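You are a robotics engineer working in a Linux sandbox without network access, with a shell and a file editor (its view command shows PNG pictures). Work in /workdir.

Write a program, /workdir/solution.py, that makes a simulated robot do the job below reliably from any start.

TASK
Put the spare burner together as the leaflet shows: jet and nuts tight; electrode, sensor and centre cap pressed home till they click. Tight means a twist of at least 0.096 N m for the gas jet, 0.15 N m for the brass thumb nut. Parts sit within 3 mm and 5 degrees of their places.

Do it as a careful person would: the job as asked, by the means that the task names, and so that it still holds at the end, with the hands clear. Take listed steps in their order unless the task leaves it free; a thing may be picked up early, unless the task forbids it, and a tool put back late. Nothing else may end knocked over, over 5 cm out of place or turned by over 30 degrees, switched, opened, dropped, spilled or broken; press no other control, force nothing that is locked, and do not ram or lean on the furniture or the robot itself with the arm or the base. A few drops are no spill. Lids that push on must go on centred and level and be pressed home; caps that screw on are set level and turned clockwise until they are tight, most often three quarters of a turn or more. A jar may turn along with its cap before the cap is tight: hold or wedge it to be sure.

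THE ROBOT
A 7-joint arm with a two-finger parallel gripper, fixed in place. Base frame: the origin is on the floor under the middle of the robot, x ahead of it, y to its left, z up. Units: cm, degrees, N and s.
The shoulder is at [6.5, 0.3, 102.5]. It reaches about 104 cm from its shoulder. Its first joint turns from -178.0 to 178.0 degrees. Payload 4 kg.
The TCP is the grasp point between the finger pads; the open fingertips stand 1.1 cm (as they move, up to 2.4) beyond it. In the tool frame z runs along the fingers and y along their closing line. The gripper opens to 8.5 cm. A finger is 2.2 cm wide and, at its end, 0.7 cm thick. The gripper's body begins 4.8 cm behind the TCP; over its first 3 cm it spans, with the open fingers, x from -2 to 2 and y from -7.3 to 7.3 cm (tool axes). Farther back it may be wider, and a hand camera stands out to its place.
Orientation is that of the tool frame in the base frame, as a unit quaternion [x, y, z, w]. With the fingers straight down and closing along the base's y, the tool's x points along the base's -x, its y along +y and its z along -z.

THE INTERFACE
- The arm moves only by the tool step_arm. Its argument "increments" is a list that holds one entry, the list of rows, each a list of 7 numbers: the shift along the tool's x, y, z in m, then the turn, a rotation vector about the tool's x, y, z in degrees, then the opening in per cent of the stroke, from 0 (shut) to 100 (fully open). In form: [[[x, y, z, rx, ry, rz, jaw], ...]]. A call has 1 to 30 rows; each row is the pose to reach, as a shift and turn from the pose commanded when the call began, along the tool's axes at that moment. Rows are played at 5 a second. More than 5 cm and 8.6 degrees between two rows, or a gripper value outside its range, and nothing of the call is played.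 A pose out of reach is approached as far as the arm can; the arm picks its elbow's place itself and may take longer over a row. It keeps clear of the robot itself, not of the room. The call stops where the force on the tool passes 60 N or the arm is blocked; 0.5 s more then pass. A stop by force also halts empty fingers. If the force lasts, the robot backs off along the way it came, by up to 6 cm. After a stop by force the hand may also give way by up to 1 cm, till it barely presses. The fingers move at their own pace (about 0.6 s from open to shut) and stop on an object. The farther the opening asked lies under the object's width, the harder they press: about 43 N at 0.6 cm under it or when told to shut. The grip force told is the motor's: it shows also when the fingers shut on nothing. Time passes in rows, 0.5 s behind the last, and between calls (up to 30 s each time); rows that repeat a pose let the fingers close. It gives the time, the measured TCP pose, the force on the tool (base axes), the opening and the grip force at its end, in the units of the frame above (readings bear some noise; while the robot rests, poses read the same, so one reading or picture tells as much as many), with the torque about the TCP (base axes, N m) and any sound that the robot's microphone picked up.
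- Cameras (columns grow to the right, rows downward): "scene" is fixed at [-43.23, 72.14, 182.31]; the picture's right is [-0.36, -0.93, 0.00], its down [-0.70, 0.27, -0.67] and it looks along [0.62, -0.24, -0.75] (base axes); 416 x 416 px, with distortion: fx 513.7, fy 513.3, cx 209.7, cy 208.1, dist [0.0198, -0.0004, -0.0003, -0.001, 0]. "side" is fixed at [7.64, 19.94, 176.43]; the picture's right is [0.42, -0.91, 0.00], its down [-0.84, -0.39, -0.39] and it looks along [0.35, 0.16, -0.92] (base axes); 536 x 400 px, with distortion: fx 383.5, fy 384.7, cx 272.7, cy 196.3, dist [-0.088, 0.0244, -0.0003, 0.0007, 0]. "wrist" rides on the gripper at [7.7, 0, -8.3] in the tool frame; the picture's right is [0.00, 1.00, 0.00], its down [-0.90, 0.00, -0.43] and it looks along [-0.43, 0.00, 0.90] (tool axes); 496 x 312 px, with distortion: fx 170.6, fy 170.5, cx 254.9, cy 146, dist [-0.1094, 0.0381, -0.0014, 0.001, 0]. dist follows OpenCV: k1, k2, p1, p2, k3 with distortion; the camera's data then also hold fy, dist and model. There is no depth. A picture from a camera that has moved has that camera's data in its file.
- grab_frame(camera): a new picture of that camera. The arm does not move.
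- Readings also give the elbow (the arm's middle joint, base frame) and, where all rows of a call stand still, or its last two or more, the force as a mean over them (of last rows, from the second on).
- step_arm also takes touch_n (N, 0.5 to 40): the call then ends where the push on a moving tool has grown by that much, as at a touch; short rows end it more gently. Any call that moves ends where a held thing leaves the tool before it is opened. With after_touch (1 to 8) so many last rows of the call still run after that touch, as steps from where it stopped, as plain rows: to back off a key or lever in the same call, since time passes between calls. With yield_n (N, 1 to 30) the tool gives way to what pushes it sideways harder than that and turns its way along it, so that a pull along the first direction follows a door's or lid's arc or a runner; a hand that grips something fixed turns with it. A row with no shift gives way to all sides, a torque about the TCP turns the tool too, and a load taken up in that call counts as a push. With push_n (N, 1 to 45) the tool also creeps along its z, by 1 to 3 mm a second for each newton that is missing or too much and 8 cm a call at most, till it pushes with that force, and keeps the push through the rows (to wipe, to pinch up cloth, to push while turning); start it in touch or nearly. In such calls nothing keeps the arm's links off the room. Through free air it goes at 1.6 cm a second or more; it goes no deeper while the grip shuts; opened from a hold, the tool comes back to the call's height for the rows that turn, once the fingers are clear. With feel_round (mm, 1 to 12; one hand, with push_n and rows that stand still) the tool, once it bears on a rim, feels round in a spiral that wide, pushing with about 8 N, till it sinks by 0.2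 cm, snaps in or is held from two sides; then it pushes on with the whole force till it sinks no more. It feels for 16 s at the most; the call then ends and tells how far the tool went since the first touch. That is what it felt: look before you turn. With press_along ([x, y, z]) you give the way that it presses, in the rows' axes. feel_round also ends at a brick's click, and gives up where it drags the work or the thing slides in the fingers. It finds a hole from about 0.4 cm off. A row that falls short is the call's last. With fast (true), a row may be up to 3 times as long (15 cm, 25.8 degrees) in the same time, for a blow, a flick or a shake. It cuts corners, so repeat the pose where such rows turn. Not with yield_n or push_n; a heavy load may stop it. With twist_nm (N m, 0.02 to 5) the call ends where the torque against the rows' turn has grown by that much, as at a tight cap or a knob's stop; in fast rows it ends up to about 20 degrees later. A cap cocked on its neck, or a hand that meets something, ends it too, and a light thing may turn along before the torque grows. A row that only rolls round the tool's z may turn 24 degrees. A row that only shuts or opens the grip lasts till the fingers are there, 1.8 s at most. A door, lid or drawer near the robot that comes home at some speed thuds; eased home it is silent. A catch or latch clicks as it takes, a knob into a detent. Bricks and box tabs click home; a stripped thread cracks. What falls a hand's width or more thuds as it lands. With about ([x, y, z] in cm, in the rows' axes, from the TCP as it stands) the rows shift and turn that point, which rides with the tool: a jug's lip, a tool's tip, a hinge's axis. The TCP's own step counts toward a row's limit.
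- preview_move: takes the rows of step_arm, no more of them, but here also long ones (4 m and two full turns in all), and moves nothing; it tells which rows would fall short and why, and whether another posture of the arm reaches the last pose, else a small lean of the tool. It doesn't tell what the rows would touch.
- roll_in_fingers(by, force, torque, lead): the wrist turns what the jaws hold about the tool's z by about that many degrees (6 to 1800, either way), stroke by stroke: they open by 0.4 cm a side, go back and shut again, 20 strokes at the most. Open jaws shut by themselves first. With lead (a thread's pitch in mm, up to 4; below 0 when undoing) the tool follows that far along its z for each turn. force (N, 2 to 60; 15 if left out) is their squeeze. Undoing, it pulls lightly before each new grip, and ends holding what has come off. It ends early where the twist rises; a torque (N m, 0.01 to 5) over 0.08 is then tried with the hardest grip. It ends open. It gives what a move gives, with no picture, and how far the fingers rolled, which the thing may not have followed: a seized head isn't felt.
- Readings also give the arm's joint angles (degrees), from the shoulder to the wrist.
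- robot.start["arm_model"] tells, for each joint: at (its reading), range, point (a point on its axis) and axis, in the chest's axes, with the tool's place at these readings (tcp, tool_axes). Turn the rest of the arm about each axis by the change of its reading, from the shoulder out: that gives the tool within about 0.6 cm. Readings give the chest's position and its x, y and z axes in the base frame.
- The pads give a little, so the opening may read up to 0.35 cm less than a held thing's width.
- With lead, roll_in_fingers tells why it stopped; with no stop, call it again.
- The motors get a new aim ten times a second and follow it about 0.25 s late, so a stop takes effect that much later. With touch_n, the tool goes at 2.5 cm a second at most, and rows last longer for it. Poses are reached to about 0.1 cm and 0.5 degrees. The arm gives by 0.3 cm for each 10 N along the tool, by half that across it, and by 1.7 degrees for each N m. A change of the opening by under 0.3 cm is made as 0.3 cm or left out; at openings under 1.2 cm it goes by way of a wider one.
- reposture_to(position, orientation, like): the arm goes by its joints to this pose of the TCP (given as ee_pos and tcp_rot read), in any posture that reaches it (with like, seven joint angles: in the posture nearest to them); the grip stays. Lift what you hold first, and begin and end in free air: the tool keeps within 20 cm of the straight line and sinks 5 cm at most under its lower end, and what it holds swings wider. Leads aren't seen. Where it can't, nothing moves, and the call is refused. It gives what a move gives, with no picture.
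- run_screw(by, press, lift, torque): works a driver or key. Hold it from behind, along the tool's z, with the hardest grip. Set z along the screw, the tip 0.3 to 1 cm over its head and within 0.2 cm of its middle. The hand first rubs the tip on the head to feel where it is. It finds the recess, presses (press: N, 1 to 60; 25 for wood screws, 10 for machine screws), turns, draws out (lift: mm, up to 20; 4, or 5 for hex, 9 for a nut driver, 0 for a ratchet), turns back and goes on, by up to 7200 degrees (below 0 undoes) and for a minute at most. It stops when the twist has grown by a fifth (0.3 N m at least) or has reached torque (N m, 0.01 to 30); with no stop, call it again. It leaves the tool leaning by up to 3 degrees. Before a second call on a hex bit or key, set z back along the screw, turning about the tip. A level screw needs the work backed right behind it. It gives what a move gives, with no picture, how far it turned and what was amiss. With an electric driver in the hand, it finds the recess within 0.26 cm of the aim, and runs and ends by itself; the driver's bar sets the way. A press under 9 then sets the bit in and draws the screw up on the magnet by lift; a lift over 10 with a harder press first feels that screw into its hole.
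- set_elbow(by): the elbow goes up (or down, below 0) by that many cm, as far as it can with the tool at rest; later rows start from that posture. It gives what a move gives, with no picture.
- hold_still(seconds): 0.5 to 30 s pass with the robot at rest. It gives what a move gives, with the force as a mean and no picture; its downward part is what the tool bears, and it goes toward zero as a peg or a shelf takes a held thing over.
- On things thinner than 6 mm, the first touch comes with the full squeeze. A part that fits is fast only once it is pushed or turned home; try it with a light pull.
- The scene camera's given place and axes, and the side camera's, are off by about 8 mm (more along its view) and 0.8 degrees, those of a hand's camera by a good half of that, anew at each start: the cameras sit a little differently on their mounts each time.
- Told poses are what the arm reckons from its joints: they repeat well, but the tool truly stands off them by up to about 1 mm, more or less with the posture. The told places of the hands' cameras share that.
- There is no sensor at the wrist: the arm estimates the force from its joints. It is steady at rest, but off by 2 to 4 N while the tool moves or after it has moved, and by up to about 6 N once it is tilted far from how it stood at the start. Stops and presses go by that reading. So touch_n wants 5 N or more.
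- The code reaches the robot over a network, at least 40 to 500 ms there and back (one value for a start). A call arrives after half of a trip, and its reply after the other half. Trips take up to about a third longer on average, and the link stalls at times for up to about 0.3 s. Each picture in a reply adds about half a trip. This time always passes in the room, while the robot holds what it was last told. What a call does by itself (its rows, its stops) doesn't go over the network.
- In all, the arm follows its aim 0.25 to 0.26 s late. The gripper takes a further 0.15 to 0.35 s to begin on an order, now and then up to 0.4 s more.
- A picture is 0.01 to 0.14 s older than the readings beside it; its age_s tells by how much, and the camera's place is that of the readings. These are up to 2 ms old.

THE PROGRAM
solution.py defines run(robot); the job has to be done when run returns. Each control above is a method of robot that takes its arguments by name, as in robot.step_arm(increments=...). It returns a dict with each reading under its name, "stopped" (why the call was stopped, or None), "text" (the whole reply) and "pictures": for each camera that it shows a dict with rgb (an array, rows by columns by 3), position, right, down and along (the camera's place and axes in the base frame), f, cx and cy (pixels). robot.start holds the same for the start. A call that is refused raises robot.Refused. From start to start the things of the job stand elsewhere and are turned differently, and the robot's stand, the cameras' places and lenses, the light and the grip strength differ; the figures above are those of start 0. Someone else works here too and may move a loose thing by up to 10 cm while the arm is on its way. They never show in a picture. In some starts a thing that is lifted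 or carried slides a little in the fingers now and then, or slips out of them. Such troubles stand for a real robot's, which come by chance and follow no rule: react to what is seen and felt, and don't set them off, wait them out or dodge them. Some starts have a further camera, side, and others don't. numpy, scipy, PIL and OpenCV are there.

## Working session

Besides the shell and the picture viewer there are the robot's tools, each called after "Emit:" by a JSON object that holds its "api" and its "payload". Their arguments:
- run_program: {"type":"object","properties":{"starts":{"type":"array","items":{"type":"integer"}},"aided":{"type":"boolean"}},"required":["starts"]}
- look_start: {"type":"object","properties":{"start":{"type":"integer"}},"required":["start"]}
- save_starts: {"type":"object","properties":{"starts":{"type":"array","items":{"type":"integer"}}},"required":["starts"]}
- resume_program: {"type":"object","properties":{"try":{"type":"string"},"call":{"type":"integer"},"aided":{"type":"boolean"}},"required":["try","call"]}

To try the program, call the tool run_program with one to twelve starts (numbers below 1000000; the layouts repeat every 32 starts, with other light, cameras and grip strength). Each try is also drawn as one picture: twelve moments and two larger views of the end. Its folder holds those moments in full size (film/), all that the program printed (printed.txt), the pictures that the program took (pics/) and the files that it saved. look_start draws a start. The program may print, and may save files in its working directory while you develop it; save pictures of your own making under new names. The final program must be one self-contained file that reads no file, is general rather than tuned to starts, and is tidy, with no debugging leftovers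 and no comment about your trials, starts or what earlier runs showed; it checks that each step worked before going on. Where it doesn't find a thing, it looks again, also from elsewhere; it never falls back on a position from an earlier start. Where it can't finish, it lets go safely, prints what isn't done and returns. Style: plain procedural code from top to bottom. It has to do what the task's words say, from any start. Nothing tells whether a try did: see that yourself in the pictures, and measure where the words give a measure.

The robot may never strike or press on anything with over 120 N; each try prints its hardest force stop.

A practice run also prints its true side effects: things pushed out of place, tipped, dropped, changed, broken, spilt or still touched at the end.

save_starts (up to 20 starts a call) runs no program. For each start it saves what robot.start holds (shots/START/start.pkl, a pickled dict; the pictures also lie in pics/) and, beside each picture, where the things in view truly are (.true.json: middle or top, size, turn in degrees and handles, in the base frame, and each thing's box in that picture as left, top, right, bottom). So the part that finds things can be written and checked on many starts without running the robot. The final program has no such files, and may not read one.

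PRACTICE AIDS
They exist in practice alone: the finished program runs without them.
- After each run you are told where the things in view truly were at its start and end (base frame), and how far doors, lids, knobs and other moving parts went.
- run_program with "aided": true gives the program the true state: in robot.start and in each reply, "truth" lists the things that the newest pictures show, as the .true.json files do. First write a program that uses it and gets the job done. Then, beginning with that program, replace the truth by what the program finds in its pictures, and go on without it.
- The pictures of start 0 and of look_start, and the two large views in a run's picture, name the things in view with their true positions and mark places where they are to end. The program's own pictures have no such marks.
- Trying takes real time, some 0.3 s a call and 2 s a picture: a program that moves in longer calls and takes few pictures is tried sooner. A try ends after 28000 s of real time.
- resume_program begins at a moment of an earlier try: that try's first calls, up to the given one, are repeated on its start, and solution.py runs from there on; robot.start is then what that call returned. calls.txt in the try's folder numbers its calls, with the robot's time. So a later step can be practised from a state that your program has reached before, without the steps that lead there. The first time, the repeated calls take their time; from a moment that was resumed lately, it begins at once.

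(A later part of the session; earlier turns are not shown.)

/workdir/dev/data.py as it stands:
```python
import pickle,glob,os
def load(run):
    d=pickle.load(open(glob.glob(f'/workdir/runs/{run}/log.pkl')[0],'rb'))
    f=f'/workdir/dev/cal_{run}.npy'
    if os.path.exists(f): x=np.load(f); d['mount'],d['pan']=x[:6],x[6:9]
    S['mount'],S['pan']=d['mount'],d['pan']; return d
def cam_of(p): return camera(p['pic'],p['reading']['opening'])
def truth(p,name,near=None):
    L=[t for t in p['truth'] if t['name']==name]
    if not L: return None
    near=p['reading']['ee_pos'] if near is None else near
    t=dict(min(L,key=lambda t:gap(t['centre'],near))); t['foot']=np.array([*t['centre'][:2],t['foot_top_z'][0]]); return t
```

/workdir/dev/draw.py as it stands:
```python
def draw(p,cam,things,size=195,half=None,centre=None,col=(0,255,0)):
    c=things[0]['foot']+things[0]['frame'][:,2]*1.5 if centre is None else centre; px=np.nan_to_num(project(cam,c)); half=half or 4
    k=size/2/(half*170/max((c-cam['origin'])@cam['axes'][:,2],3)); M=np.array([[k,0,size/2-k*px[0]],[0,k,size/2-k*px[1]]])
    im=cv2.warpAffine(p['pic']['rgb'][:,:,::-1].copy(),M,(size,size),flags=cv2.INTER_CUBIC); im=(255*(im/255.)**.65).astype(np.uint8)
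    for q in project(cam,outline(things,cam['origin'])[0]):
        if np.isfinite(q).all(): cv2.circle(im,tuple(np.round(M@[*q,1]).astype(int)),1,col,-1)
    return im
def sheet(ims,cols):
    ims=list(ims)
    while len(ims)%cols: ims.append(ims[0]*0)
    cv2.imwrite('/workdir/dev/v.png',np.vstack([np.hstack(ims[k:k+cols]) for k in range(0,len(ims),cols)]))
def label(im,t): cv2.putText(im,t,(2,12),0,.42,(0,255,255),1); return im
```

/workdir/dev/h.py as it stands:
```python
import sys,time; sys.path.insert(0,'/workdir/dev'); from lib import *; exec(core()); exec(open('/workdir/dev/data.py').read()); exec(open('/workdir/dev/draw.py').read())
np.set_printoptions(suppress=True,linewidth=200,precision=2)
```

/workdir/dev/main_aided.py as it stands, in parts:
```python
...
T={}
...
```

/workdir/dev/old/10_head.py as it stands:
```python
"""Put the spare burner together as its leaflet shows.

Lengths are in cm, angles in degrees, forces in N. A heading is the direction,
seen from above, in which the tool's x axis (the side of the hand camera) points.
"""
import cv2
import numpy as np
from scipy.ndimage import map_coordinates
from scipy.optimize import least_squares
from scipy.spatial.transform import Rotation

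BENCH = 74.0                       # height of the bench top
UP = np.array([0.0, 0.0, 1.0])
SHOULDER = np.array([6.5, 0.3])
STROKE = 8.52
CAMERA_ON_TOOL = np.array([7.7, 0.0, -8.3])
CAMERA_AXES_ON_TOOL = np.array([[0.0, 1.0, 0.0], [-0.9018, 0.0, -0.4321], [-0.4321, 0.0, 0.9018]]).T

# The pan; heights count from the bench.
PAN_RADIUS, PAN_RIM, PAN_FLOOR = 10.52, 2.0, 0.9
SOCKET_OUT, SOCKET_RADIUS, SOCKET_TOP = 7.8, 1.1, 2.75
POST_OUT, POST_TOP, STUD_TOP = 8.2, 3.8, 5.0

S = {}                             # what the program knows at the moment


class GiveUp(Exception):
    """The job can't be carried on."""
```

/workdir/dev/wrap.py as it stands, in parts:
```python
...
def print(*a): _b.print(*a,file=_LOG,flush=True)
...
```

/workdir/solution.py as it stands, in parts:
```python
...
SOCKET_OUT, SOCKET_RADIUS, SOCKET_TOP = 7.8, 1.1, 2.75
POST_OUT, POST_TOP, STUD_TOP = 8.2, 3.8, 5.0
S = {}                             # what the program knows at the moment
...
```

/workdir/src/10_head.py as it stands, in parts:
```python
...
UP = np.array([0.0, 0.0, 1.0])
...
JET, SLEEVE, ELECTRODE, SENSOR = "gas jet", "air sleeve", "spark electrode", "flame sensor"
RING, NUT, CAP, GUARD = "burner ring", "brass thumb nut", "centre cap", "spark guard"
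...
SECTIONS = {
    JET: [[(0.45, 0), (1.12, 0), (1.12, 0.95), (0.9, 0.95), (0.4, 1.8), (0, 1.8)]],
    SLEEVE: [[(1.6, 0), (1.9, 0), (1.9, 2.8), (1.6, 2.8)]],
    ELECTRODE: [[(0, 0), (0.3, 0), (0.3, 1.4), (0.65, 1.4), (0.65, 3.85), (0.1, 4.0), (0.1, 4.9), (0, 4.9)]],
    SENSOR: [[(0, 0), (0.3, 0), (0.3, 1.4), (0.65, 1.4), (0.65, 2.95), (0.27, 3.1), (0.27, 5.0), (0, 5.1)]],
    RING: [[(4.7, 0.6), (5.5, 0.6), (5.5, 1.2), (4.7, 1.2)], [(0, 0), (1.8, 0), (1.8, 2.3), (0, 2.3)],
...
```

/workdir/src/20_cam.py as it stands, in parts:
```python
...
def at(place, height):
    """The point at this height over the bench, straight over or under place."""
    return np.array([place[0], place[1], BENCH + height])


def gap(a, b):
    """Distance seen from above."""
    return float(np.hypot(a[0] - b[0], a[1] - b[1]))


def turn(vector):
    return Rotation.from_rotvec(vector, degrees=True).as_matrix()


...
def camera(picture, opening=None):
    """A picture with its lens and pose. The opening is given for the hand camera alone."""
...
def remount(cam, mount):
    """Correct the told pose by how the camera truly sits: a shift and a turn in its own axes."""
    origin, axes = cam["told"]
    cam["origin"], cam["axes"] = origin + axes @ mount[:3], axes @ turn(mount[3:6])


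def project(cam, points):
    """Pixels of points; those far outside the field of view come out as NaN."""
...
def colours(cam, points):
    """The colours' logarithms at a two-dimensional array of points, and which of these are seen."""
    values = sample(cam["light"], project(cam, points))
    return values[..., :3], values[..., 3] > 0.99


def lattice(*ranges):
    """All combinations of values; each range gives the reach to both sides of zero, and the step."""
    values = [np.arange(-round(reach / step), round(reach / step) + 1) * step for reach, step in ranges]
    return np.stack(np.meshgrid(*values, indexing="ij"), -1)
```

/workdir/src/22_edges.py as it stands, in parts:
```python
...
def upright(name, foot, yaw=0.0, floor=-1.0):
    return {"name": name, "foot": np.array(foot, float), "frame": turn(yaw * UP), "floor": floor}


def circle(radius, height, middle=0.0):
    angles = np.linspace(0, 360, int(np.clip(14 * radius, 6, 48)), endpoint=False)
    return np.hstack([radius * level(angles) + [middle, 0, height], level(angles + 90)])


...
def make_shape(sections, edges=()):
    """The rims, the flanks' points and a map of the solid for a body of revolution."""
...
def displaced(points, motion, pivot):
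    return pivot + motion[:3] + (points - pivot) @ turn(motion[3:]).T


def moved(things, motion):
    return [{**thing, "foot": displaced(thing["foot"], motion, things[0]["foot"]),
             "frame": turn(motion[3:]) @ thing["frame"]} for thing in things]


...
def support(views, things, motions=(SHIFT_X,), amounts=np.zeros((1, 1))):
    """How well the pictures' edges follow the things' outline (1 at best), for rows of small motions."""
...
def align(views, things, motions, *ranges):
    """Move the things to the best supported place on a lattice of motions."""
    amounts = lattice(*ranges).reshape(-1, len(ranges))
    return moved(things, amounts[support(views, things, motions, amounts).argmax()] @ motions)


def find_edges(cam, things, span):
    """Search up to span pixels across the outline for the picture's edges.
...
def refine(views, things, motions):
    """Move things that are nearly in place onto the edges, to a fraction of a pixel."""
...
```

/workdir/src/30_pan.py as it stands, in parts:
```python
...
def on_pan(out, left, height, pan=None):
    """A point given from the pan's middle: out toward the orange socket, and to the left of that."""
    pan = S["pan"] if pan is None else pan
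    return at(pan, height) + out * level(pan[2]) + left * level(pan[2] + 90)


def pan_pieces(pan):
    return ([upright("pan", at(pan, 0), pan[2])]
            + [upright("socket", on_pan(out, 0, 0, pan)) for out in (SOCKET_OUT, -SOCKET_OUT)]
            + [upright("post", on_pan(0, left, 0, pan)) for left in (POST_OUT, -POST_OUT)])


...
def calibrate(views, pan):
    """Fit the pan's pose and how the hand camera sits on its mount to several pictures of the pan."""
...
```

View /workdir/dev/v.png

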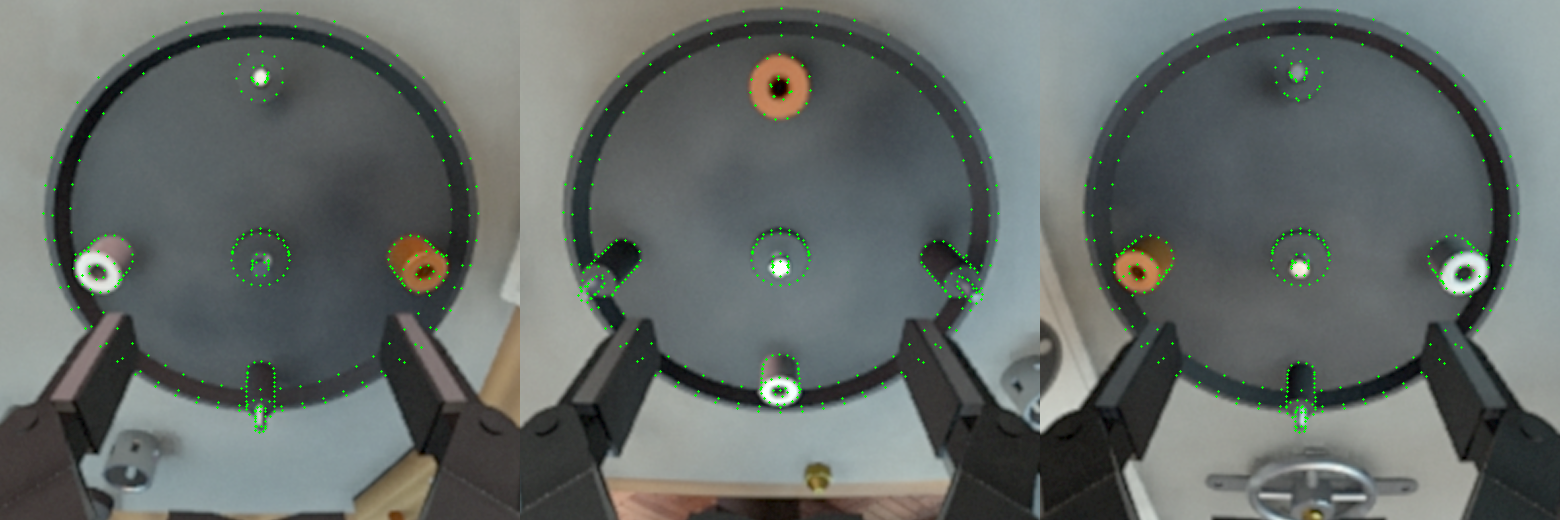

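```bash
cd /workdir; python3 - <<'E'
s=open('/workdir/src/22_edges.py').read()
print(len(s))
E
cat > dev/t.py <<'E'
exec(open('/workdir/dev/h.py').read())
XY=np.eye(6)[:2]
def scan(views,name,tiles,height,floor):
    amounts=lattice((2,.25),(2,.25)).reshape(-1,2); out=[]
    for c in tiles:
        near=sorted(views,key=lambda cam:gap(cam['origin'],c))
        near=[cam for cam in near if colours(cam,at(c,2)[None,None])[1][0,0]][:4]
        if len(near)<2: continue
        th=[upright(name,at(c,height),floor=floor)]; sc=support(near,th,XY,amounts); k=sc.argmax(); out.append((sc[k],moved(th,amounts[k]@XY),near))
    out.sort(key=lambda o:-o[0]); res=[]
    for sc,th,near in out:
        if all(gap(th[0]['foot'],r[1]['foot'])>1.5 for r in res):
            th=align(near,th,XY,(.25,.08),(.25,.08)); res.append((support(near,th)[0],th[0],near))
        if len(res)>=8: break
    return sorted(res,key=lambda o:-o[0])
def tint(views,th):
    h={JET:.9,NUT:1.5,SLEEVE:1.5,CAP:1,GUARD:4,ELECTRODE:2.7,SENSOR:2.2,RING:2.8}[th['name']]; r={JET:.6,NUT:.75,SLEEVE:1.2,CAP:1.5,GUARD:.8,ELECTRODE:.2,SENSOR:.3,RING:.4}[th['name']]
    P=th['foot']+circle(r,h)[:,:3]; c=[colours(cam,P[None]) for cam in views]; return np.median(np.vstack([a[b] for a,b in c]),0)
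import pickle; R={}
for run in sorted(os.listdir('runs')):
    if not run.startswith('016'): continue
    d=load(run); P=[p for p in d['pics'] if p['tag']=='survey'][:8]
    if not P: continue
    views=[cam_of(p) for p in P]; T={(t['name'],tuple(t['centre'])) for p in P for t in p['truth']}
    grey=np.median(np.vstack([(lambda a,b:a[b])(*colours(cam,(at(S['pan'],.9)+circle(5,0)[:,:3])[None])) for cam in views]),0)
    tiles=[on_pan(u,v,0) for u in range(-28,25,4) for v in range(-36,37,4) if np.hypot(u,v)>9 and (u<16 or v<-2)]
    t0=time.time(); print(run,grey)
    for name in (JET,NUT,SLEEVE,CAP,GUARD,ELECTRODE,SENSOR,RING):
        pr=name in(ELECTRODE,SENSOR); res=scan(views,name,tiles,.6 if pr else 0,2 if pr else 0); txt=[]; R[run,name]=[]
        for sc,th,near in res:
            w=min(T,key=lambda t:gap(t[1],th['foot'])); w=w[0] if gap(w[1],th['foot'])<.6 else '~'+w[0] if gap(w[1],th['foot'])<3 else '-'
            c=tint(near,th)-grey; R[run,name].append((sc,w,c)); txt.append(f"{'**' if w==name else w.split()[-1]}:{sc:.2f}")
        print('  ',name.split()[-1],' '.join(txt[:5]))
    print('  t',time.time()-t0)
pickle.dump(R,open('dev/R.pkl','wb'))
E
python3 dev/t.py
```

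```text
7604
016_start0 [4.18 4.25 4.31]
   jet **:0.51 nut:0.47 nut:0.34 -:0.34 -:0.28
   nut **:0.70 **:0.69 ring:0.38 jet:0.38 cap:0.27
   sleeve **:0.57 cap:0.33 -:0.27 -:0.26 -:0.26
   cap **:0.66 ring:0.33 nut:0.32 sleeve:0.29 ring:0.27
   guard **:0.71 cap:0.33 -:0.29 -:0.24 -:0.24
   electrode **:0.66 ring:0.39 sensor:0.38 guard:0.32 -:0.26
   sensor **:0.43 electrode:0.32 guard:0.28 ring:0.22 guard:0.22
   ring **:0.58 sleeve:0.16 ring:0.13 -:0.13 -:0.12
  t 5.357547283172607
016_start1 [4.39 4.42 4.42]
   jet **:0.61 nut:0.34 nut:0.34 -:0.27 -:0.27
   nut **:0.69 **:0.66 guard:0.30 ring:0.30 jet:0.30
   sleeve **:0.60 cap:0.31 -:0.29 -:0.24 -:0.24
   cap **:0.84 sleeve:0.35 -:0.29 ring:0.25 holder:0.25
   guard **:0.62 -:0.27 nut:0.26 -:0.26 -:0.26
   electrode **:0.62 guard:0.35 sensor:0.35 ring:0.31 -:0.29
   sensor **:0.42 guard:0.32 electrode:0.32 -:0.22 -:0.20
   ring **:0.53 sleeve:0.15 -:0.13 -:0.13 -:0.12
  t 5.762359380722046
016_start10 [4.25 4.28 4.33]
   jet **:0.42 nut:0.36 nut:0.28 -:0.25 -:0.24
   nut **:0.67 **:0.67 ring:0.39 sleeve:0.32 jet:0.32
   sleeve **:0.58 cap:0.38 -:0.26 -:0.23 -:0.23
   cap **:0.79 sleeve:0.40 electrode:0.32 -:0.30 -:0.25
   guard **:0.49 sleeve:0.46 -:0.23 nut:0.22 -:0.22
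   electrode **:0.62 sensor:0.39 ring:0.38 guard:0.37 -:0.31
   sensor **:0.38 electrode:0.30 guard:0.23 -:0.22 -:0.22
   ring **:0.56 sleeve:0.16 cap:0.14 -:0.13 -:0.12
  t 5.755962133407593
016_start11 [4.23 4.29 4.35]
   jet **:0.52 nut:0.38 nut:0.38 -:0.32 electrode:0.22
   nut **:0.72 **:0.70 ring:0.37 jet:0.36 electrode:0.24
   sleeve **:0.54 cap:0.35 -:0.28 -:0.25 -:0.24
   cap **:0.79 sleeve:0.32 -:0.31 -:0.26 holder:0.25
   guard **:0.61 -:0.24 -:0.24 -:0.23 -:0.23
   electrode **:0.58 sensor:0.42 ring:0.40 -:0.28 -:0.27
   sensor **:0.41 electrode:0.34 ring:0.24 -:0.22 -:0.21
   ring **:0.57 holder:0.14 sleeve:0.14 nut:0.13 -:0.13
  t 5.5905537605285645
016_start4 [4.24 4.28 4.34]
   jet **:0.47 nut:0.37 nut:0.34 -:0.33 -:0.21
   nut **:0.71 **:0.69 jet:0.38 ring:0.36 guard:0.28
   sleeve **:0.49 -:0.31 cap:0.30 -:0.26 -:0.25
   cap **:0.79 ring:0.31 -:0.30 ring:0.28 holder:0.28
   guard **:0.55 -:0.27 -:0.24 -:0.24 -:0.24
   electrode **:0.59 sensor:0.39 -:0.31 ring:0.30 -:0.24
   sensor **:0.41 electrode:0.32 -:0.21 -:0.20 -:0.19
   ring **:0.57 sensor:0.13 sleeve:0.13 sensor:0.13 -:0.12
  t 6.234141826629639
016_start5 [4.39 4.43 4.44]
   jet **:0.49 nut:0.36 nut:0.34 -:0.22 -:0.21
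   nut **:0.74 **:0.74 jet:0.32 sleeve:0.29 ring:0.28
   sleeve **:0.59 cap:0.36 -:0.26 -:0.26 -:0.25
   cap **:0.80 sleeve:0.31 electrode:0.31 ring:0.29 -:0.28
   guard **:0.65 -:0.30 sleeve:0.29 -:0.27 -:0.23
   electrode **:0.65 sensor:0.38 -:0.34 ring:0.33 -:0.32
   sensor **:0.47 electrode:0.35 -:0.26 guard:0.25 -:0.21
   ring **:0.54 sleeve:0.18 cap:0.14 -:0.14 -:0.14
  t 5.668379545211792
016_start6 [4.32 4.38 4.46]
   jet **:0.46 nut:0.35 nut:0.33 -:0.29 -:0.26
   nut **:0.72 **:0.70 jet:0.38 ring:0.35 cap:0.27
   sleeve **:0.56 cap:0.38 -:0.25 -:0.25 -:0.24
   cap **:0.80 sleeve:0.36 -:0.30 -:0.29 holder:0.26
   guard **:0.50 sleeve:0.32 -:0.31 cap:0.28 -:0.27
   electrode **:0.61 guard:0.39 sensor:0.39 -:0.39 ring:0.36
   sensor **:0.38 -:0.32 electrode:0.32 -:0.29 guard:0.25
   ring **:0.53 sleeve:0.16 -:0.13 -:0.13 cap:0.13
  t 5.377206087112427
016_start7 [4.17 4.22 4.28]
   jet **:0.48 nut:0.40 nut:0.34 -:0.26 sleeve:0.25
   nut **:0.74 **:0.73 ring:0.40 jet:0.32 sleeve:0.28
   sleeve **:0.59 cap:0.27 -:0.26 -:0.25 -:0.23
   cap **:0.82 ring:0.32 -:0.32 ring:0.32 sleeve:0.31
   guard **:0.68 sleeve:0.34 -:0.32 -:0.28 -:0.25
   electrode **:0.62 sensor:0.43 ring:0.39 guard:0.33 -:0.32
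   sensor **:0.42 electrode:0.36 guard:0.28 -:0.23 ring:0.23
   ring **:0.57 sleeve:0.17 electrode:0.13 cap:0.13 holder:0.12
  t 5.726336479187012
016_start9 [4.14 4.21 4.25]
   jet **:0.39 nut:0.34 nut:0.30 sensor:0.26 -:0.25
   nut **:0.51 **:0.43 ring:0.38 cap:0.29 sleeve:0.28
   sleeve **:0.53 cap:0.36 -:0.26 -:0.25 -:0.22
   cap **:0.78 -:0.31 ring:0.28 -:0.26 -:0.26
   guard **:0.59 sleeve:0.29 cap:0.27 -:0.25 -:0.24
   electrode **:0.58 sensor:0.35 guard:0.30 -:0.29 -:0.27
   sensor **:0.40 -:0.29 guard:0.28 electrode:0.28 guard:0.26
   ring **:0.47 -:0.16 -:0.16 -:0.14 sleeve:0.14
  t 5.623608827590942
numpy/_core/fromnumeric.py:3860: RuntimeWarning: Mean of empty slice.
  return _methods._mean(a, axis=axis, dtype=dtype,
numpy/_core/_methods.py:136: RuntimeWarning: invalid value encountered in divide
  ret = um.true_divide(
```

```bash
cd /workdir; cat > dev/t.py <<'E'
exec(open('/workdir/dev/h.py').read())
R=pickle.load(open('dev/R.pkl','rb'))
for name in (JET,NUT,SLEEVE,CAP,GUARD,ELECTRODE,SENSOR,RING):
    C=np.array([c for (r,n),L in R.items() if n==name for sc,w,c in L if w==name]); F=np.c_[C[:,0]-C[:,1],C[:,1]-C[:,2],C.mean(1)]
    print(name,'R-G,G-B,L min',F.min(0),'max',F.max(0))
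# per-point support of each edge of each part
XY=np.eye(6)[:2]; inst={}
for run in sorted(os.listdir('runs')):
    if not run.startswith('016'): continue
    d=load(run); P=d['pics']
    for i,p in enumerate(P):
        if p['tag'].startswith('grip'):
            n=p['tag'][5:]; t=truth(P[i-2],n)
            if abs(p['reading']['opening'])<.3 or not t: continue
            views=[cam_of(P[i-2]),cam_of(P[i-1])]; pr=n in(ELECTRODE,SENSOR)
            th=[upright(n,t['foot'],floor=2 if pr else 0)]; th=refine(views[:1],align(views[:1],th,XY,(.4,.08),(.4,.08)),XY)
            for v in views: 
                px=project(v,th[0]['foot'])
            inst.setdefault(n,[]).append((th,views))
    if len(inst.get(JET,[]))>=7: break
import copy
for n,L in inst.items():
    sec=[[list(v) for v in s] for s in SECTIONS[n]]
    def val(sec):
        SHAPES[n]=make_shape(sec); return np.mean([support(v,th)[0] for th,v in L])
    best=v0=val(sec)
    for it in range(3):
        for a,s in enumerate(sec):
            for b in range(len(s)):
                for c in (0,1):
                    if s[b][0]==0: continue
                    for dd in (.05,-.05):
                        t=copy.deepcopy(sec); t[a][b][c]=round(t[a][b][c]+dd,2)
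                        if t[a][b][0]<=.2<sec[a][b][0]: continue
                        v=val(t)
                        if v>best+.002: best,sec=v,t; s=sec[a]; break
    print(n,round(v0,2),round(best,2),sec)
E
python3 dev/t.py 2>&1 | grep -v Warn
```

```text
gas jet R-G,G-B,L min [ 0.18  0.7  -0.2 ] max [0.24 1.01 0.04]
brass thumb nut R-G,G-B,L min [0.02 0.52 0.01] max [0.22 0.85 0.95]
air sleeve R-G,G-B,L min [-0.05  0.01  0.  ] max [0.06 0.07 0.31]
centre cap R-G,G-B,L min [-0.09 -0.05 -0.19] max [-0.02 -0.    0.13]
spark guard R-G,G-B,L min [-0.08 -0.01  0.21] max [0.08 0.08 0.69]
spark electrode R-G,G-B,L min [-0.05  0.03  0.82] max [0.09 0.08 1.01]
flame sensor R-G,G-B,L min [ 0.58  0.58 -0.23] max [ 0.73  0.83 -0.08]
burner ring R-G,G-B,L min [0.19 0.7  0.04] max [0.27 0.86 0.36]
gas jet 0.49 0.53 [[[0.45, 0], [1.07, 0], [1.02, 0.85], [0.95, 0.95], [0.4, 1.8], [0, 1.8]]]
air sleeve 0.61 0.61 [[[1.6, 0], [1.9, 0], [1.9, 2.8], [1.65, 2.8]]]
spark electrode 0.54 0.59 [[[0, 0], [0.3, 0], [0.3, 1.4], [0.65, 1.4], [0.6, 3.8], [0.1, 4.0], [0.1, 4.9], [0, 4.9]]]
flame sensor 0.56 0.59 [[[0, 0], [0.3, 0], [0.3, 1.4], [0.65, 1.35], [0.65, 2.95], [0.32, 3.1], [0.27, 4.85], [0, 5.1]]]
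burner ring 0.6 0.72 [[[4.85, 0.75], [5.55, 0.6], [5.55, 1.2], [4.75, 1.2]], [[0, 0], [1.65, 0], [1.7, 2.25], [0, 2.3]], [[0, 2.3], [0.9, 2.3], [0.9, 2.95], [0, 3.0]]]
brass thumb nut 0.65 0.68 [[[0.36, 0], [1.05, 0], [0.9, 0.45], [1.2, 0.45], [1.2, 2.1], [0.36, 2.0]]]
centre cap 0.81 0.82 [[[0, 0], [2.45, 0], [2.4, 0.9], [0, 1.4]]]
spark guard 0.52 0.56 [[[0, 0], [1.4, -0.05], [1.37, 6.05], [0, 6.2]]]
```

```bash
cd /workdir; python3 - <<'E'
s=open('src/10_head.py').read()
a=s.index('    JET: [['); b=s.index('    "pan": ')
s=s[:a]+'''    JET: [[(0.45, 0), (1.1, 0), (1.1, 0.9), (0.93, 0.95), (0.4, 1.8), (0, 1.8)]],
    SLEEVE: [[(1.6, 0), (1.9, 0), (1.9, 2.8), (1.62, 2.8)]],
    ELECTRODE: [[(0, 0), (0.3, 0), (0.3, 1.4), (0.65, 1.4), (0.62, 3.85), (0.1, 4.0), (0.1, 4.9), (0, 4.9)]],
    SENSOR: [[(0, 0), (0.3, 0), (0.3, 1.4), (0.65, 1.4), (0.65, 2.95), (0.3, 3.1), (0.27, 4.9), (0, 5.1)]],
    RING: [[(4.8, 0.7), (5.55, 0.6), (5.55, 1.2), (4.75, 1.2)], [(0, 0), (1.72, 0), (1.72, 2.3), (0, 2.3)],
           [(0, 2.3), (0.9, 2.3), (0.9, 3.0), (0, 3.0)]],
    NUT: [[(0.36, 0), (0.95, 0), (0.95, 0.45), (1.22, 0.45), (1.22, 2.12), (0.36, 2.12)]],
    CAP: [[(0, 0), (2.42, 0), (2.42, 0.9), (0, 1.4)]],
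    GUARD: [[(0, 0), (1.42, 0), (1.39, 6.1), (0, 6.2)]],
'''+s[b:]
open('src/10_head.py','w').write(s)
E
cat > dev/t.py <<'E'
exec(open('/workdir/dev/h.py').read())
XY=np.eye(6)[:2]; E={}; ims=[]
def inhand(cam,th):
    x,y,z=cam['tool'].T; M=np.array([[*x,0,0,0],[*z,0,0,0],[0,0,0,*y]]); mid=th[0]['foot']
    s0=support([cam],th)[0]
    a=align([cam],th,M[1:2],(1.5,.05)); s1=support([cam],a)[0]
    best=max((align([cam],moved(th,t*M[2]),M[:2],(1.2,.1),(1.5,.1)) for t in range(-24,25,4)),key=lambda q:support([cam],q)[0]); s2=support([cam],best)[0]
    return s0,s1,(a[0]['foot']-mid)@z,s2,(best[0]['foot']-mid)@x,(best[0]['foot']-mid)@z,np.degrees(np.arcsin(best[0]['frame'][:,2]@x))-np.degrees(np.arcsin(th[0]['frame'][:,2]@x))
for run in sorted(os.listdir('runs')):
    if not run.startswith('016'): continue
    d=load(run); P=d['pics']
    for i,p in enumerate(P):
        if p['tag'].startswith('lift'):
            n=p['tag'][5:]; t=truth(P[i-3],n,P[i-1]['reading']['ee_pos']); views=[cam_of(P[i-3]),cam_of(P[i-2])]; pr=n in(ELECTRODE,SENSOR)
            th=[upright(n,t['foot'],floor=2 if pr else 0)]; th1=refine(views[:1],align(views[:1],th,XY,(.6,.08),(.6,.08)),XY); th2=refine(views[1:],th1,XY); th=refine(views,th1,XY)
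            g=cam_of(P[i-1]); ft=(th[0]['foot']-g['tcp'])@g['tool']; ft[1]=0; fr=g['tool'].T@th[0]['frame']
            row=[*((th1[0]['foot']-t['foot'])@g['tool'])[:2],*((th2[0]['foot']-th1[0]['foot'])@g['tool'])[:2],support(views[:1],th)[0],support(views[1:],th)[0]]
            for j in (i,i+1):
                cam=cam_of(P[j]); h=[dict(name=n,foot=cam['tcp']+cam['tool']@ft,frame=cam['tool']@fr,floor=-1)]
                E.setdefault(n,[]).append(row+list(inhand(cam,h)))
                if run in('016_start0','016_start10') : ims.append((n,j-i,run,draw(P[j],cam,h,195,{RING:10,GUARD:4.5}.get(n,3),h[0]['foot']+UP*SECTIONS[n][0][-1][1]/2)))
print('above-truth x,y | hover-above x,y | sup above, hover | s0 | s1 dz | s2 dx dz tilt')
for n,L in E.items():
    L=np.array(L); print(n,len(L)); print('  mean',L.mean(0)); print('  std ',L.std(0)); print('  min ',L.min(0)); print('  max ',L.max(0))
D={(n,k,r):im for n,k,r,im in ims}; sheet([D.get((n,k,r),ims[0][3]*0) for r in ('016_start0','016_start10') for k in(0,1) for n in E],8)
E
python3 dev/t.py 2>&1 | grep -v Warn
```

```text
above-truth x,y | hover-above x,y | sup above, hover | s0 | s1 dz | s2 dx dz tilt
gas jet 18
  mean [-0.08  0.    0.05  0.02  0.49  0.51  0.31  0.35  0.11  0.38 -0.07  0.12  3.56]
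  std  [0.07 0.08 0.05 0.04 0.05 0.03 0.04 0.04 0.31 0.04 0.34 0.57 8.83]
  min  [ -0.2   -0.15  -0.02  -0.06   0.4    0.47   0.22   0.27  -0.1    0.31  -0.9   -0.5  -12.  ]
  max  [ 0.03  0.14  0.12  0.07  0.56  0.57  0.38  0.41  1.05  0.44  0.4   1.5  24.  ]
air sleeve 18
  mean [-0.03 -0.01  0.04  0.04  0.66  0.49  0.46  0.47  0.04  0.49 -0.27  0.45  0.44]
  std  [0.08 0.06 0.03 0.03 0.02 0.05 0.06 0.05 0.08 0.05 0.25 0.33 1.26]
  min  [-0.16 -0.12  0.01  0.01  0.63  0.42  0.32  0.34 -0.05  0.36 -1.    0.    0.  ]
  max  [0.07 0.08 0.1  0.1  0.68 0.6  0.52 0.55 0.25 0.57 0.   1.3  4.  ]
spark electrode 14
  mean [-0.14 -0.07 -0.02 -0.01  0.55  0.47 -0.03  0.13 -0.25  0.31 -0.19  0.79 10.  ]
  std  [ 0.09  0.07  0.06  0.05  0.06  0.02  0.04  0.03  0.59  0.09  0.82  0.82 18.06]
  min  [ -0.24  -0.21  -0.1   -0.08   0.44   0.44  -0.08   0.07  -0.9    0.19  -1.2   -0.7  -24.  ]
  max  [-0.01  0.01  0.07  0.06  0.6   0.5   0.05  0.17  1.5   0.48  1.2   1.5  24.  ]
flame sensor 14
  mean [-0.06  0.03  0.03 -0.01  0.63  0.4   0.19  0.22  0.47  0.33  0.14  0.24 16.28]
  std  [ 0.06  0.06  0.02  0.03  0.04  0.03  0.05  0.05  0.57  0.04  0.91  0.69 11.95]
  min  [ -0.15  -0.08  -0.01  -0.05   0.57   0.37   0.08   0.14   0.     0.24  -1.2   -0.6  -24.  ]
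  max  [-0.    0.1   0.07  0.03  0.67  0.44  0.27  0.3   1.5   0.41  1.2   1.4  24.  ]
burner ring 18
  mean [-0.06 -0.07  0.02  0.03  0.76  0.6   0.6   0.6  -0.01  0.61  0.03 -0.09  0.67]
  std  [0.04 0.08 0.02 0.03 0.02 0.03 0.08 0.08 0.07 0.08 0.07 0.12 1.49]
  min  [-0.1  -0.19 -0.02 -0.01  0.72  0.54  0.49  0.49 -0.15  0.49 -0.1  -0.3   0.  ]
  max  [0.01 0.04 0.06 0.1  0.8  0.63 0.71 0.72 0.1  0.72 0.1  0.1  4.  ]
brass thumb nut 36
  mean [-0.09 -0.01  0.06  0.    0.64  0.58  0.46  0.47 -0.01  0.51 -0.26  0.36 -0.33]
  std  [0.05 0.09 0.03 0.03 0.03 0.03 0.05 0.05 0.05 0.03 0.23 0.26 4.75]
  min  [ -0.18  -0.19   0.02  -0.05   0.59   0.54   0.29   0.33  -0.15   0.41  -0.7   -0.1  -24.  ]
  max  [0.   0.1  0.16 0.07 0.69 0.63 0.53 0.53 0.1  0.56 0.2  0.9  8.  ]
centre cap 16
  mean [-0.05 -0.02 -0.02  0.03  0.72  0.74  0.48  0.49 -0.02  0.52 -0.19  0.27 10.5 ]
  std  [0.05 0.07 0.03 0.03 0.01 0.01 0.11 0.11 0.04 0.14 0.18 0.29 8.35]
  min  [-0.1  -0.16 -0.06 -0.01  0.71  0.73  0.3   0.32 -0.1   0.32 -0.4  -0.5   0.  ]
  max  [ 0.03  0.08  0.02  0.09  0.75  0.75  0.66  0.67  0.05  0.72  0.2   0.6  20.  ]
spark guard 16
  mean [-0.15 -0.03  0.11  0.03  0.54  0.52  0.53  0.55  0.15  0.58 -0.09  0.41  2.25]
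  std  [0.07 0.07 0.05 0.06 0.07 0.07 0.09 0.08 0.11 0.06 0.2  0.41 7.61]
  min  [-0.26 -0.14  0.01 -0.05  0.47  0.46  0.36  0.4  -0.05  0.47 -0.5  -0.1  -4.  ]
  max  [-0.04  0.06  0.17  0.11  0.64  0.7   0.68  0.68  0.3   0.69  0.2   1.3  20.  ]
```

View /workdir/dev/v.png

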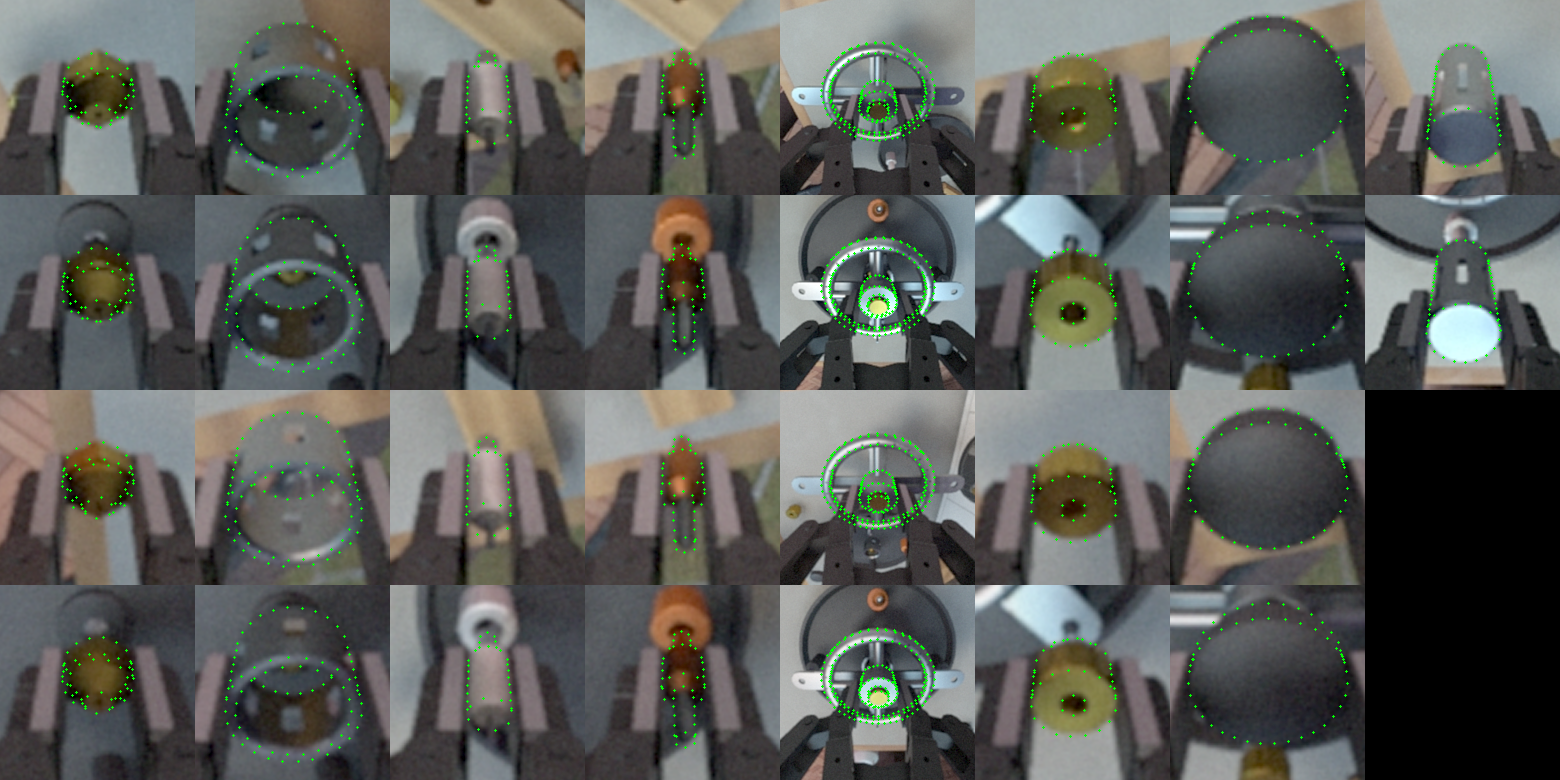

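```bash
cd /workdir; cat > dev/ba.py <<'E'
exec(open('/workdir/dev/h.py').read())
import scipy.sparse as sp
keys=[('pan',v) for s in SECTIONS['pan'] for v in s if v[0]>.2]+[('socket',v) for v in SECTIONS['socket'][0]]+[('post',v) for s in SECTIONS['post'] for v in s if v[0]>.2]
runs=[r for r in sorted(os.listdir('runs')) if r.startswith('016')]; obs=[]; X=[]
for ri,run in enumerate(runs):
    d=load(run); X.append(np.r_[S['mount'],S['pan']]); P=[p for p in d['pics'] if p['tag']=='cal'][:6]+[p for p in d['pics'] if p['tag']=='survey'][:8]
    for p in P:
        cam=cam_of(p)
        if gap(cam['origin'],S['pan'])>13: continue
        pcs=refine([cam],align([cam],pan_pieces(S['pan']),np.eye(6)[[0,1,5]],(.5,.1),(.5,.1),(2,.5)),np.eye(6)[[0,1,2,5]]); rows=[]
        for k,pc in enumerate(pcs):
            pts,px,n,tr=find_edges(cam,[pc],1.25); loc=(pts-pc['foot'])@pcs[0]['frame']; r=np.hypot(loc[:,0],loc[:,1])
            for a in range(len(pts)):
                m=[j for j,(nm,v) in enumerate(keys) if nm==pc['name'] and abs(v[0]-r[a])<1e-3 and abs(v[1]-loc[a,2])<1e-3]
                if m and tr[a]>.3: rows.append([m[0],*(loc[a,:2]/r[a]),*[(0,0),(1,0),(-1,0),(0,1),(0,-1)][k],*px[a],*n[a],tr[a]])
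        obs.append((ri,dict(told=cam['told'],lens=cam['lens'],dist=cam['dist']),np.array(rows)))
K=len(keys); G=2*K+2+3; R=len(runs); base=np.array([v for n,v in keys])
def res_view(g,xr,sl,o):
    cam,A=dict(o[1]),o[2]; L=cam['lens'].copy(); L[0,2]+=g[-3]; L[1,2]+=g[-2]; L[0,0]*=1+g[-1]/100; L[1,1]*=1+g[-1]/100; cam['lens']=L; remount(cam,xr[:6]); rh=(base+g[:2*K].reshape(-1,2))[A[:,0].astype(int)]
    loc=np.c_[A[:,1:3]*rh[:,:1]+A[:,3:5]*[SOCKET_OUT+g[2*K],POST_OUT+g[2*K+1]],rh[:,1]]
    P=at(xr[6:8],0)+loc@turn(xr[8]*UP).T+sl[:3]; P=displaced(P,np.r_[0,0,0,sl[3:]],cam['origin'])
    return np.nan_to_num(((project(cam,P)-A[:,5:7])*A[:,7:9]).sum(1))*A[:,9]/.3/2
x=np.r_[np.zeros(G),np.concatenate(X),np.zeros(6*len(obs))]; FREE=float(sys.argv[1])
pri=np.r_[np.full(2*K+2,1/.15),[1/FREE]*3,np.tile([1/.3]*3+[1/.28]*3+[1e-3]*3,R),np.tile([1/.05]*3+[1/.1]*3,len(obs))]
for it in range(6):
    H=np.diag(pri**2); b=-pri**2*x; tot=[]
    for v,o in enumerate(obs):
        idx=np.r_[np.arange(G),G+9*o[0]+np.arange(9),G+9*R+6*v+np.arange(6)]; f=lambda y:res_view(y[:G],y[G:G+9],y[G+9:],o); r=f(x[idx]); J=np.array([(f(x[idx]+1e-3*e)-r)/1e-3 for e in np.eye(len(idx))]).T
        w=1/(1+(2*r/1.5)**2); H[np.ix_(idx,idx)]+=J.T@(J*w[:,None]); b[idx]-=J.T@(r*w); tot.append(r)
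    x+=np.linalg.solve(H,b)
print('rms px',np.median(abs(np.concatenate(tot)))*.6*1.48); sd=np.sqrt(np.diag(np.linalg.inv(H))); cnt=np.bincount(np.concatenate([o[2][:,0] for o in obs]).astype(int),minlength=K)
for j,(n,v) in enumerate(keys): print(n,v,(base[j]+x[2*j:2*j+2]).round(3).tolist(),sd[2*j:2*j+2],cnt[j])
print('out',SOCKET_OUT+x[2*K],POST_OUT+x[2*K+1],'cx cy f%',x[G-3:G],sd[G-3:G]); M=x[G:G+9*R].reshape(-1,9); print('mount mean',M[:,:6].mean(0),'std',M[:,:6].std(0)); print('change',(M-X).mean(0),(M-X).std(0)); print('slack',x[G+9*R:].reshape(-1,6).std(0))
E
python3 dev/ba.py 0.001; python3 dev/ba.py 1 | tail -4
```

```text
rms px 0.2831798128073864
pan (10.55, 0) [10.501, 0.136] [0.01 0.14] 153
pan (10.55, 2.05) [10.549, 2.087] [0.01 0.04] 3831
pan (10.1, 2.05) [10.139, 2.12] [0.01 0.04] 2520
pan (9.85, 0.9) [9.85, 0.95] [0.01 0.04] 3581
pan (1.45, 0.9) [1.558, 1.003] [0.01 0.04] 732
pan (1.45, 1.5) [1.426, 1.519] [0.01 0.04] 899
pan (0.4, 1.5) [0.375, 1.305] [0.01 0.05] 296
pan (0.4, 2.4) [0.396, 2.406] [0.   0.04] 525
socket (0.4, 0.9) [0.428, 0.984] [0.01 0.05] 180
socket (1.12, 0.9) [1.077, 0.872] [0.   0.04] 1178
socket (1.12, 2.8) [1.089, 2.81] [0.   0.04] 2627
socket (0.4, 2.8) [0.418, 2.789] [0.   0.04] 1053
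post (0.85, 0.9) [0.875, 0.919] [0.   0.04] 899
post (0.8, 3.75) [0.787, 3.722] [0.   0.04] 1193
post (0.27, 3.75) [0.234, 3.73] [0.   0.04] 621
post (0.27, 5.0) [0.217, 4.992] [0.   0.04] 896
out 7.789495115597304 8.185644403809976 cx cy f% [-0. -0. -0.] [0. 0. 0.]
mount mean [-0.05  0.12  0.15 -0.34 -0.02  0.05] std [0.27 0.31 0.3  0.22 0.19 0.23]
change [ 0.01  0.02 -0.06  0.08 -0.04  0.1   0.01 -0.   -0.09] [0.05 0.03 0.01 0.06 0.14 0.17 0.01 0.   0.18]
slack [0.02 0.02 0.03 0.03 0.04 0.03]
out 7.814655798133416 8.21494078916235 cx cy f% [-0.9  -1.14 -0.64] [0.1  0.15 0.1 ]
mount mean [-0.1   0.09  0.22 -0.1  -0.15  0.  ] std [0.27 0.31 0.3  0.21 0.19 0.22]
change [-0.04 -0.01  0.01  0.32 -0.17  0.05  0.    0.01 -0.03] [0.05 0.03 0.01 0.07 0.14 0.17 0.01 0.01 0.18]
slack [0.01 0.02 0.03 0.03 0.03 0.02]
```

```bash
cd /workdir; python3 - <<'E'
s=open('src/10_head.py').read()
a=s.index('    "pan": '); b=s.index('}\n\nS = {}')
s=s[:a]+'''    "pan": [[(0, 0), (10.52, 0), (10.55, 2.1), (10.14, 2.1), (9.85, 0.95), (0, 0.95)],
            [(0, 0.95), (1.52, 0.95), (1.43, 1.5), (0, 1.5)], [(0, 1.5), (0.4, 1.5), (0.4, 2.4), (0, 2.4)]],
    "socket": [[(0.42, 0.9), (1.09, 0.9), (1.09, 2.8), (0.42, 2.8)]],
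    "post": [[(0, 0.9), (0.87, 0.9), (0.79, 3.73), (0, 3.73)], [(0, 3.73), (0.23, 3.73), (0.23, 5.0), (0, 5.0)]],
'''+s[b:]
open('src/10_head.py','w').write(s)
E
cat > dev/t2.py <<'E'
exec(open('/workdir/dev/h.py').read())
XY=np.eye(6)[:2]; dx,dy,df=map(float,sys.argv[1:4]); E={}; M=[]; SL=[]
def cam_of(p):
    q=dict(p['pic']); q['cx']+=dx; q['cy']+=dy; q['f']*=1+df/100; q['fy']*=1+df/100; return camera(q,p['reading']['opening'])
for run in sorted(os.listdir('runs')):
    if not run.startswith('016'): continue
    d=load(run); P=d['pics']; calibrate([cam_of(p) for p in P[1:6]],S['pan']); M.append(S['mount']); SL.append(S['dbg'][0].std())
    for i,p in enumerate(P):
        if p['tag'].startswith('lift'):
            n=p['tag'][5:]; t=truth(P[i-3],n,P[i-1]['reading']['ee_pos']); views=[cam_of(P[i-3]),cam_of(P[i-2])]; pr=n in(ELECTRODE,SENSOR)
            th=[upright(n,t['foot'],floor=2 if pr else 0)]; th1=refine(views[:1],align(views[:1],th,XY,(.6,.08),(.6,.08)),XY); th2=refine(views[1:],th1,XY); g=views[0]
            E.setdefault(n,[]).append([*((th1[0]['foot']-t['foot'])@g['tool'])[:2],*((th2[0]['foot']-th1[0]['foot'])@g['tool'])[:2]])
print(sys.argv[1:],'mount',np.mean(M,0),np.std(M,0),'slack',np.mean(SL).round(4))
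for n,L in E.items(): print('  ',n[-6:],np.mean(L,0),np.std(L,0))
E
(python3 dev/t2.py -.5 -.5 0 > /tmp/a; python3 dev/t2.py -1 -1 0 >> /tmp/a) & python3 dev/t2.py -.9 -1.1 -.6 > /tmp/b; wait; cat /tmp/a /tmp/b
```

```text
['-.5', '-.5', '0'] mount [-0.09  0.07  0.17 -0.36 -0.08 -0.05] [0.27 0.31 0.3  0.23 0.22 0.24] slack 0.0141
   as jet [-0.1   0.    0.07  0.01] [0.06 0.12 0.06 0.07]
   sleeve [-0.01 -0.01  0.03  0.03] [0.08 0.06 0.02 0.04]
   ctrode [-0.12 -0.07  0.   -0.02] [0.09 0.07 0.04 0.05]
   sensor [-0.05  0.03  0.01 -0.01] [0.06 0.05 0.02 0.02]
   r ring [-0.05 -0.06  0.02  0.02] [0.04 0.08 0.02 0.03]
   mb nut [-0.07 -0.01  0.05 -0.  ] [0.05 0.09 0.03 0.04]
   re cap [-0.03 -0.01 -0.03  0.02] [0.05 0.07 0.03 0.04]
    guard [-0.15 -0.01  0.12  0.01] [0.07 0.1  0.04 0.06]
['-1', '-1', '0'] mount [-0.12  0.05  0.18 -0.26 -0.15 -0.07] [0.28 0.31 0.3  0.23 0.24 0.25] slack 0.0156
   as jet [-0.11  0.02  0.09 -0.01] [0.05 0.11 0.06 0.06]
   sleeve [-0.01 -0.02  0.04  0.03] [0.08 0.07 0.02 0.04]
   ctrode [-0.12 -0.07 -0.01 -0.02] [0.09 0.07 0.06 0.05]
   sensor [-0.05  0.04  0.01 -0.02] [0.06 0.06 0.03 0.03]
   r ring [-0.05 -0.06  0.02  0.02] [0.04 0.08 0.02 0.04]
   mb nut [-0.07 -0.01  0.06 -0.01] [0.05 0.09 0.03 0.04]
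   re cap [-0.04 -0.01 -0.02  0.01] [0.05 0.08 0.03 0.05]
    guard [-0.15 -0.01  0.12  0.01] [0.07 0.1  0.03 0.06]
['-.9', '-1.1', '-.6'] mount [-0.11  0.07  0.29 -0.18 -0.12 -0.08] [0.27 0.31 0.3  0.23 0.19 0.28] slack 0.0205
   as jet [-0.11  0.01  0.07 -0.01] [0.06 0.09 0.06 0.05]
   sleeve [-0.01 -0.02  0.04  0.03] [0.08 0.06 0.03 0.04]
   ctrode [-0.13 -0.08 -0.01 -0.01] [0.08 0.07 0.07 0.04]
   sensor [-0.05  0.03  0.01 -0.01] [0.06 0.06 0.03 0.02]
   r ring [-0.05 -0.06  0.01  0.02] [0.04 0.07 0.02 0.03]
   mb nut [-0.07 -0.01  0.05 -0.  ] [0.05 0.09 0.03 0.04]
   re cap [-0.03 -0.01 -0.03  0.02] [0.05 0.07 0.03 0.04]
    guard [-0.16 -0.02  0.13  0.02] [0.07 0.1  0.04 0.06]
```

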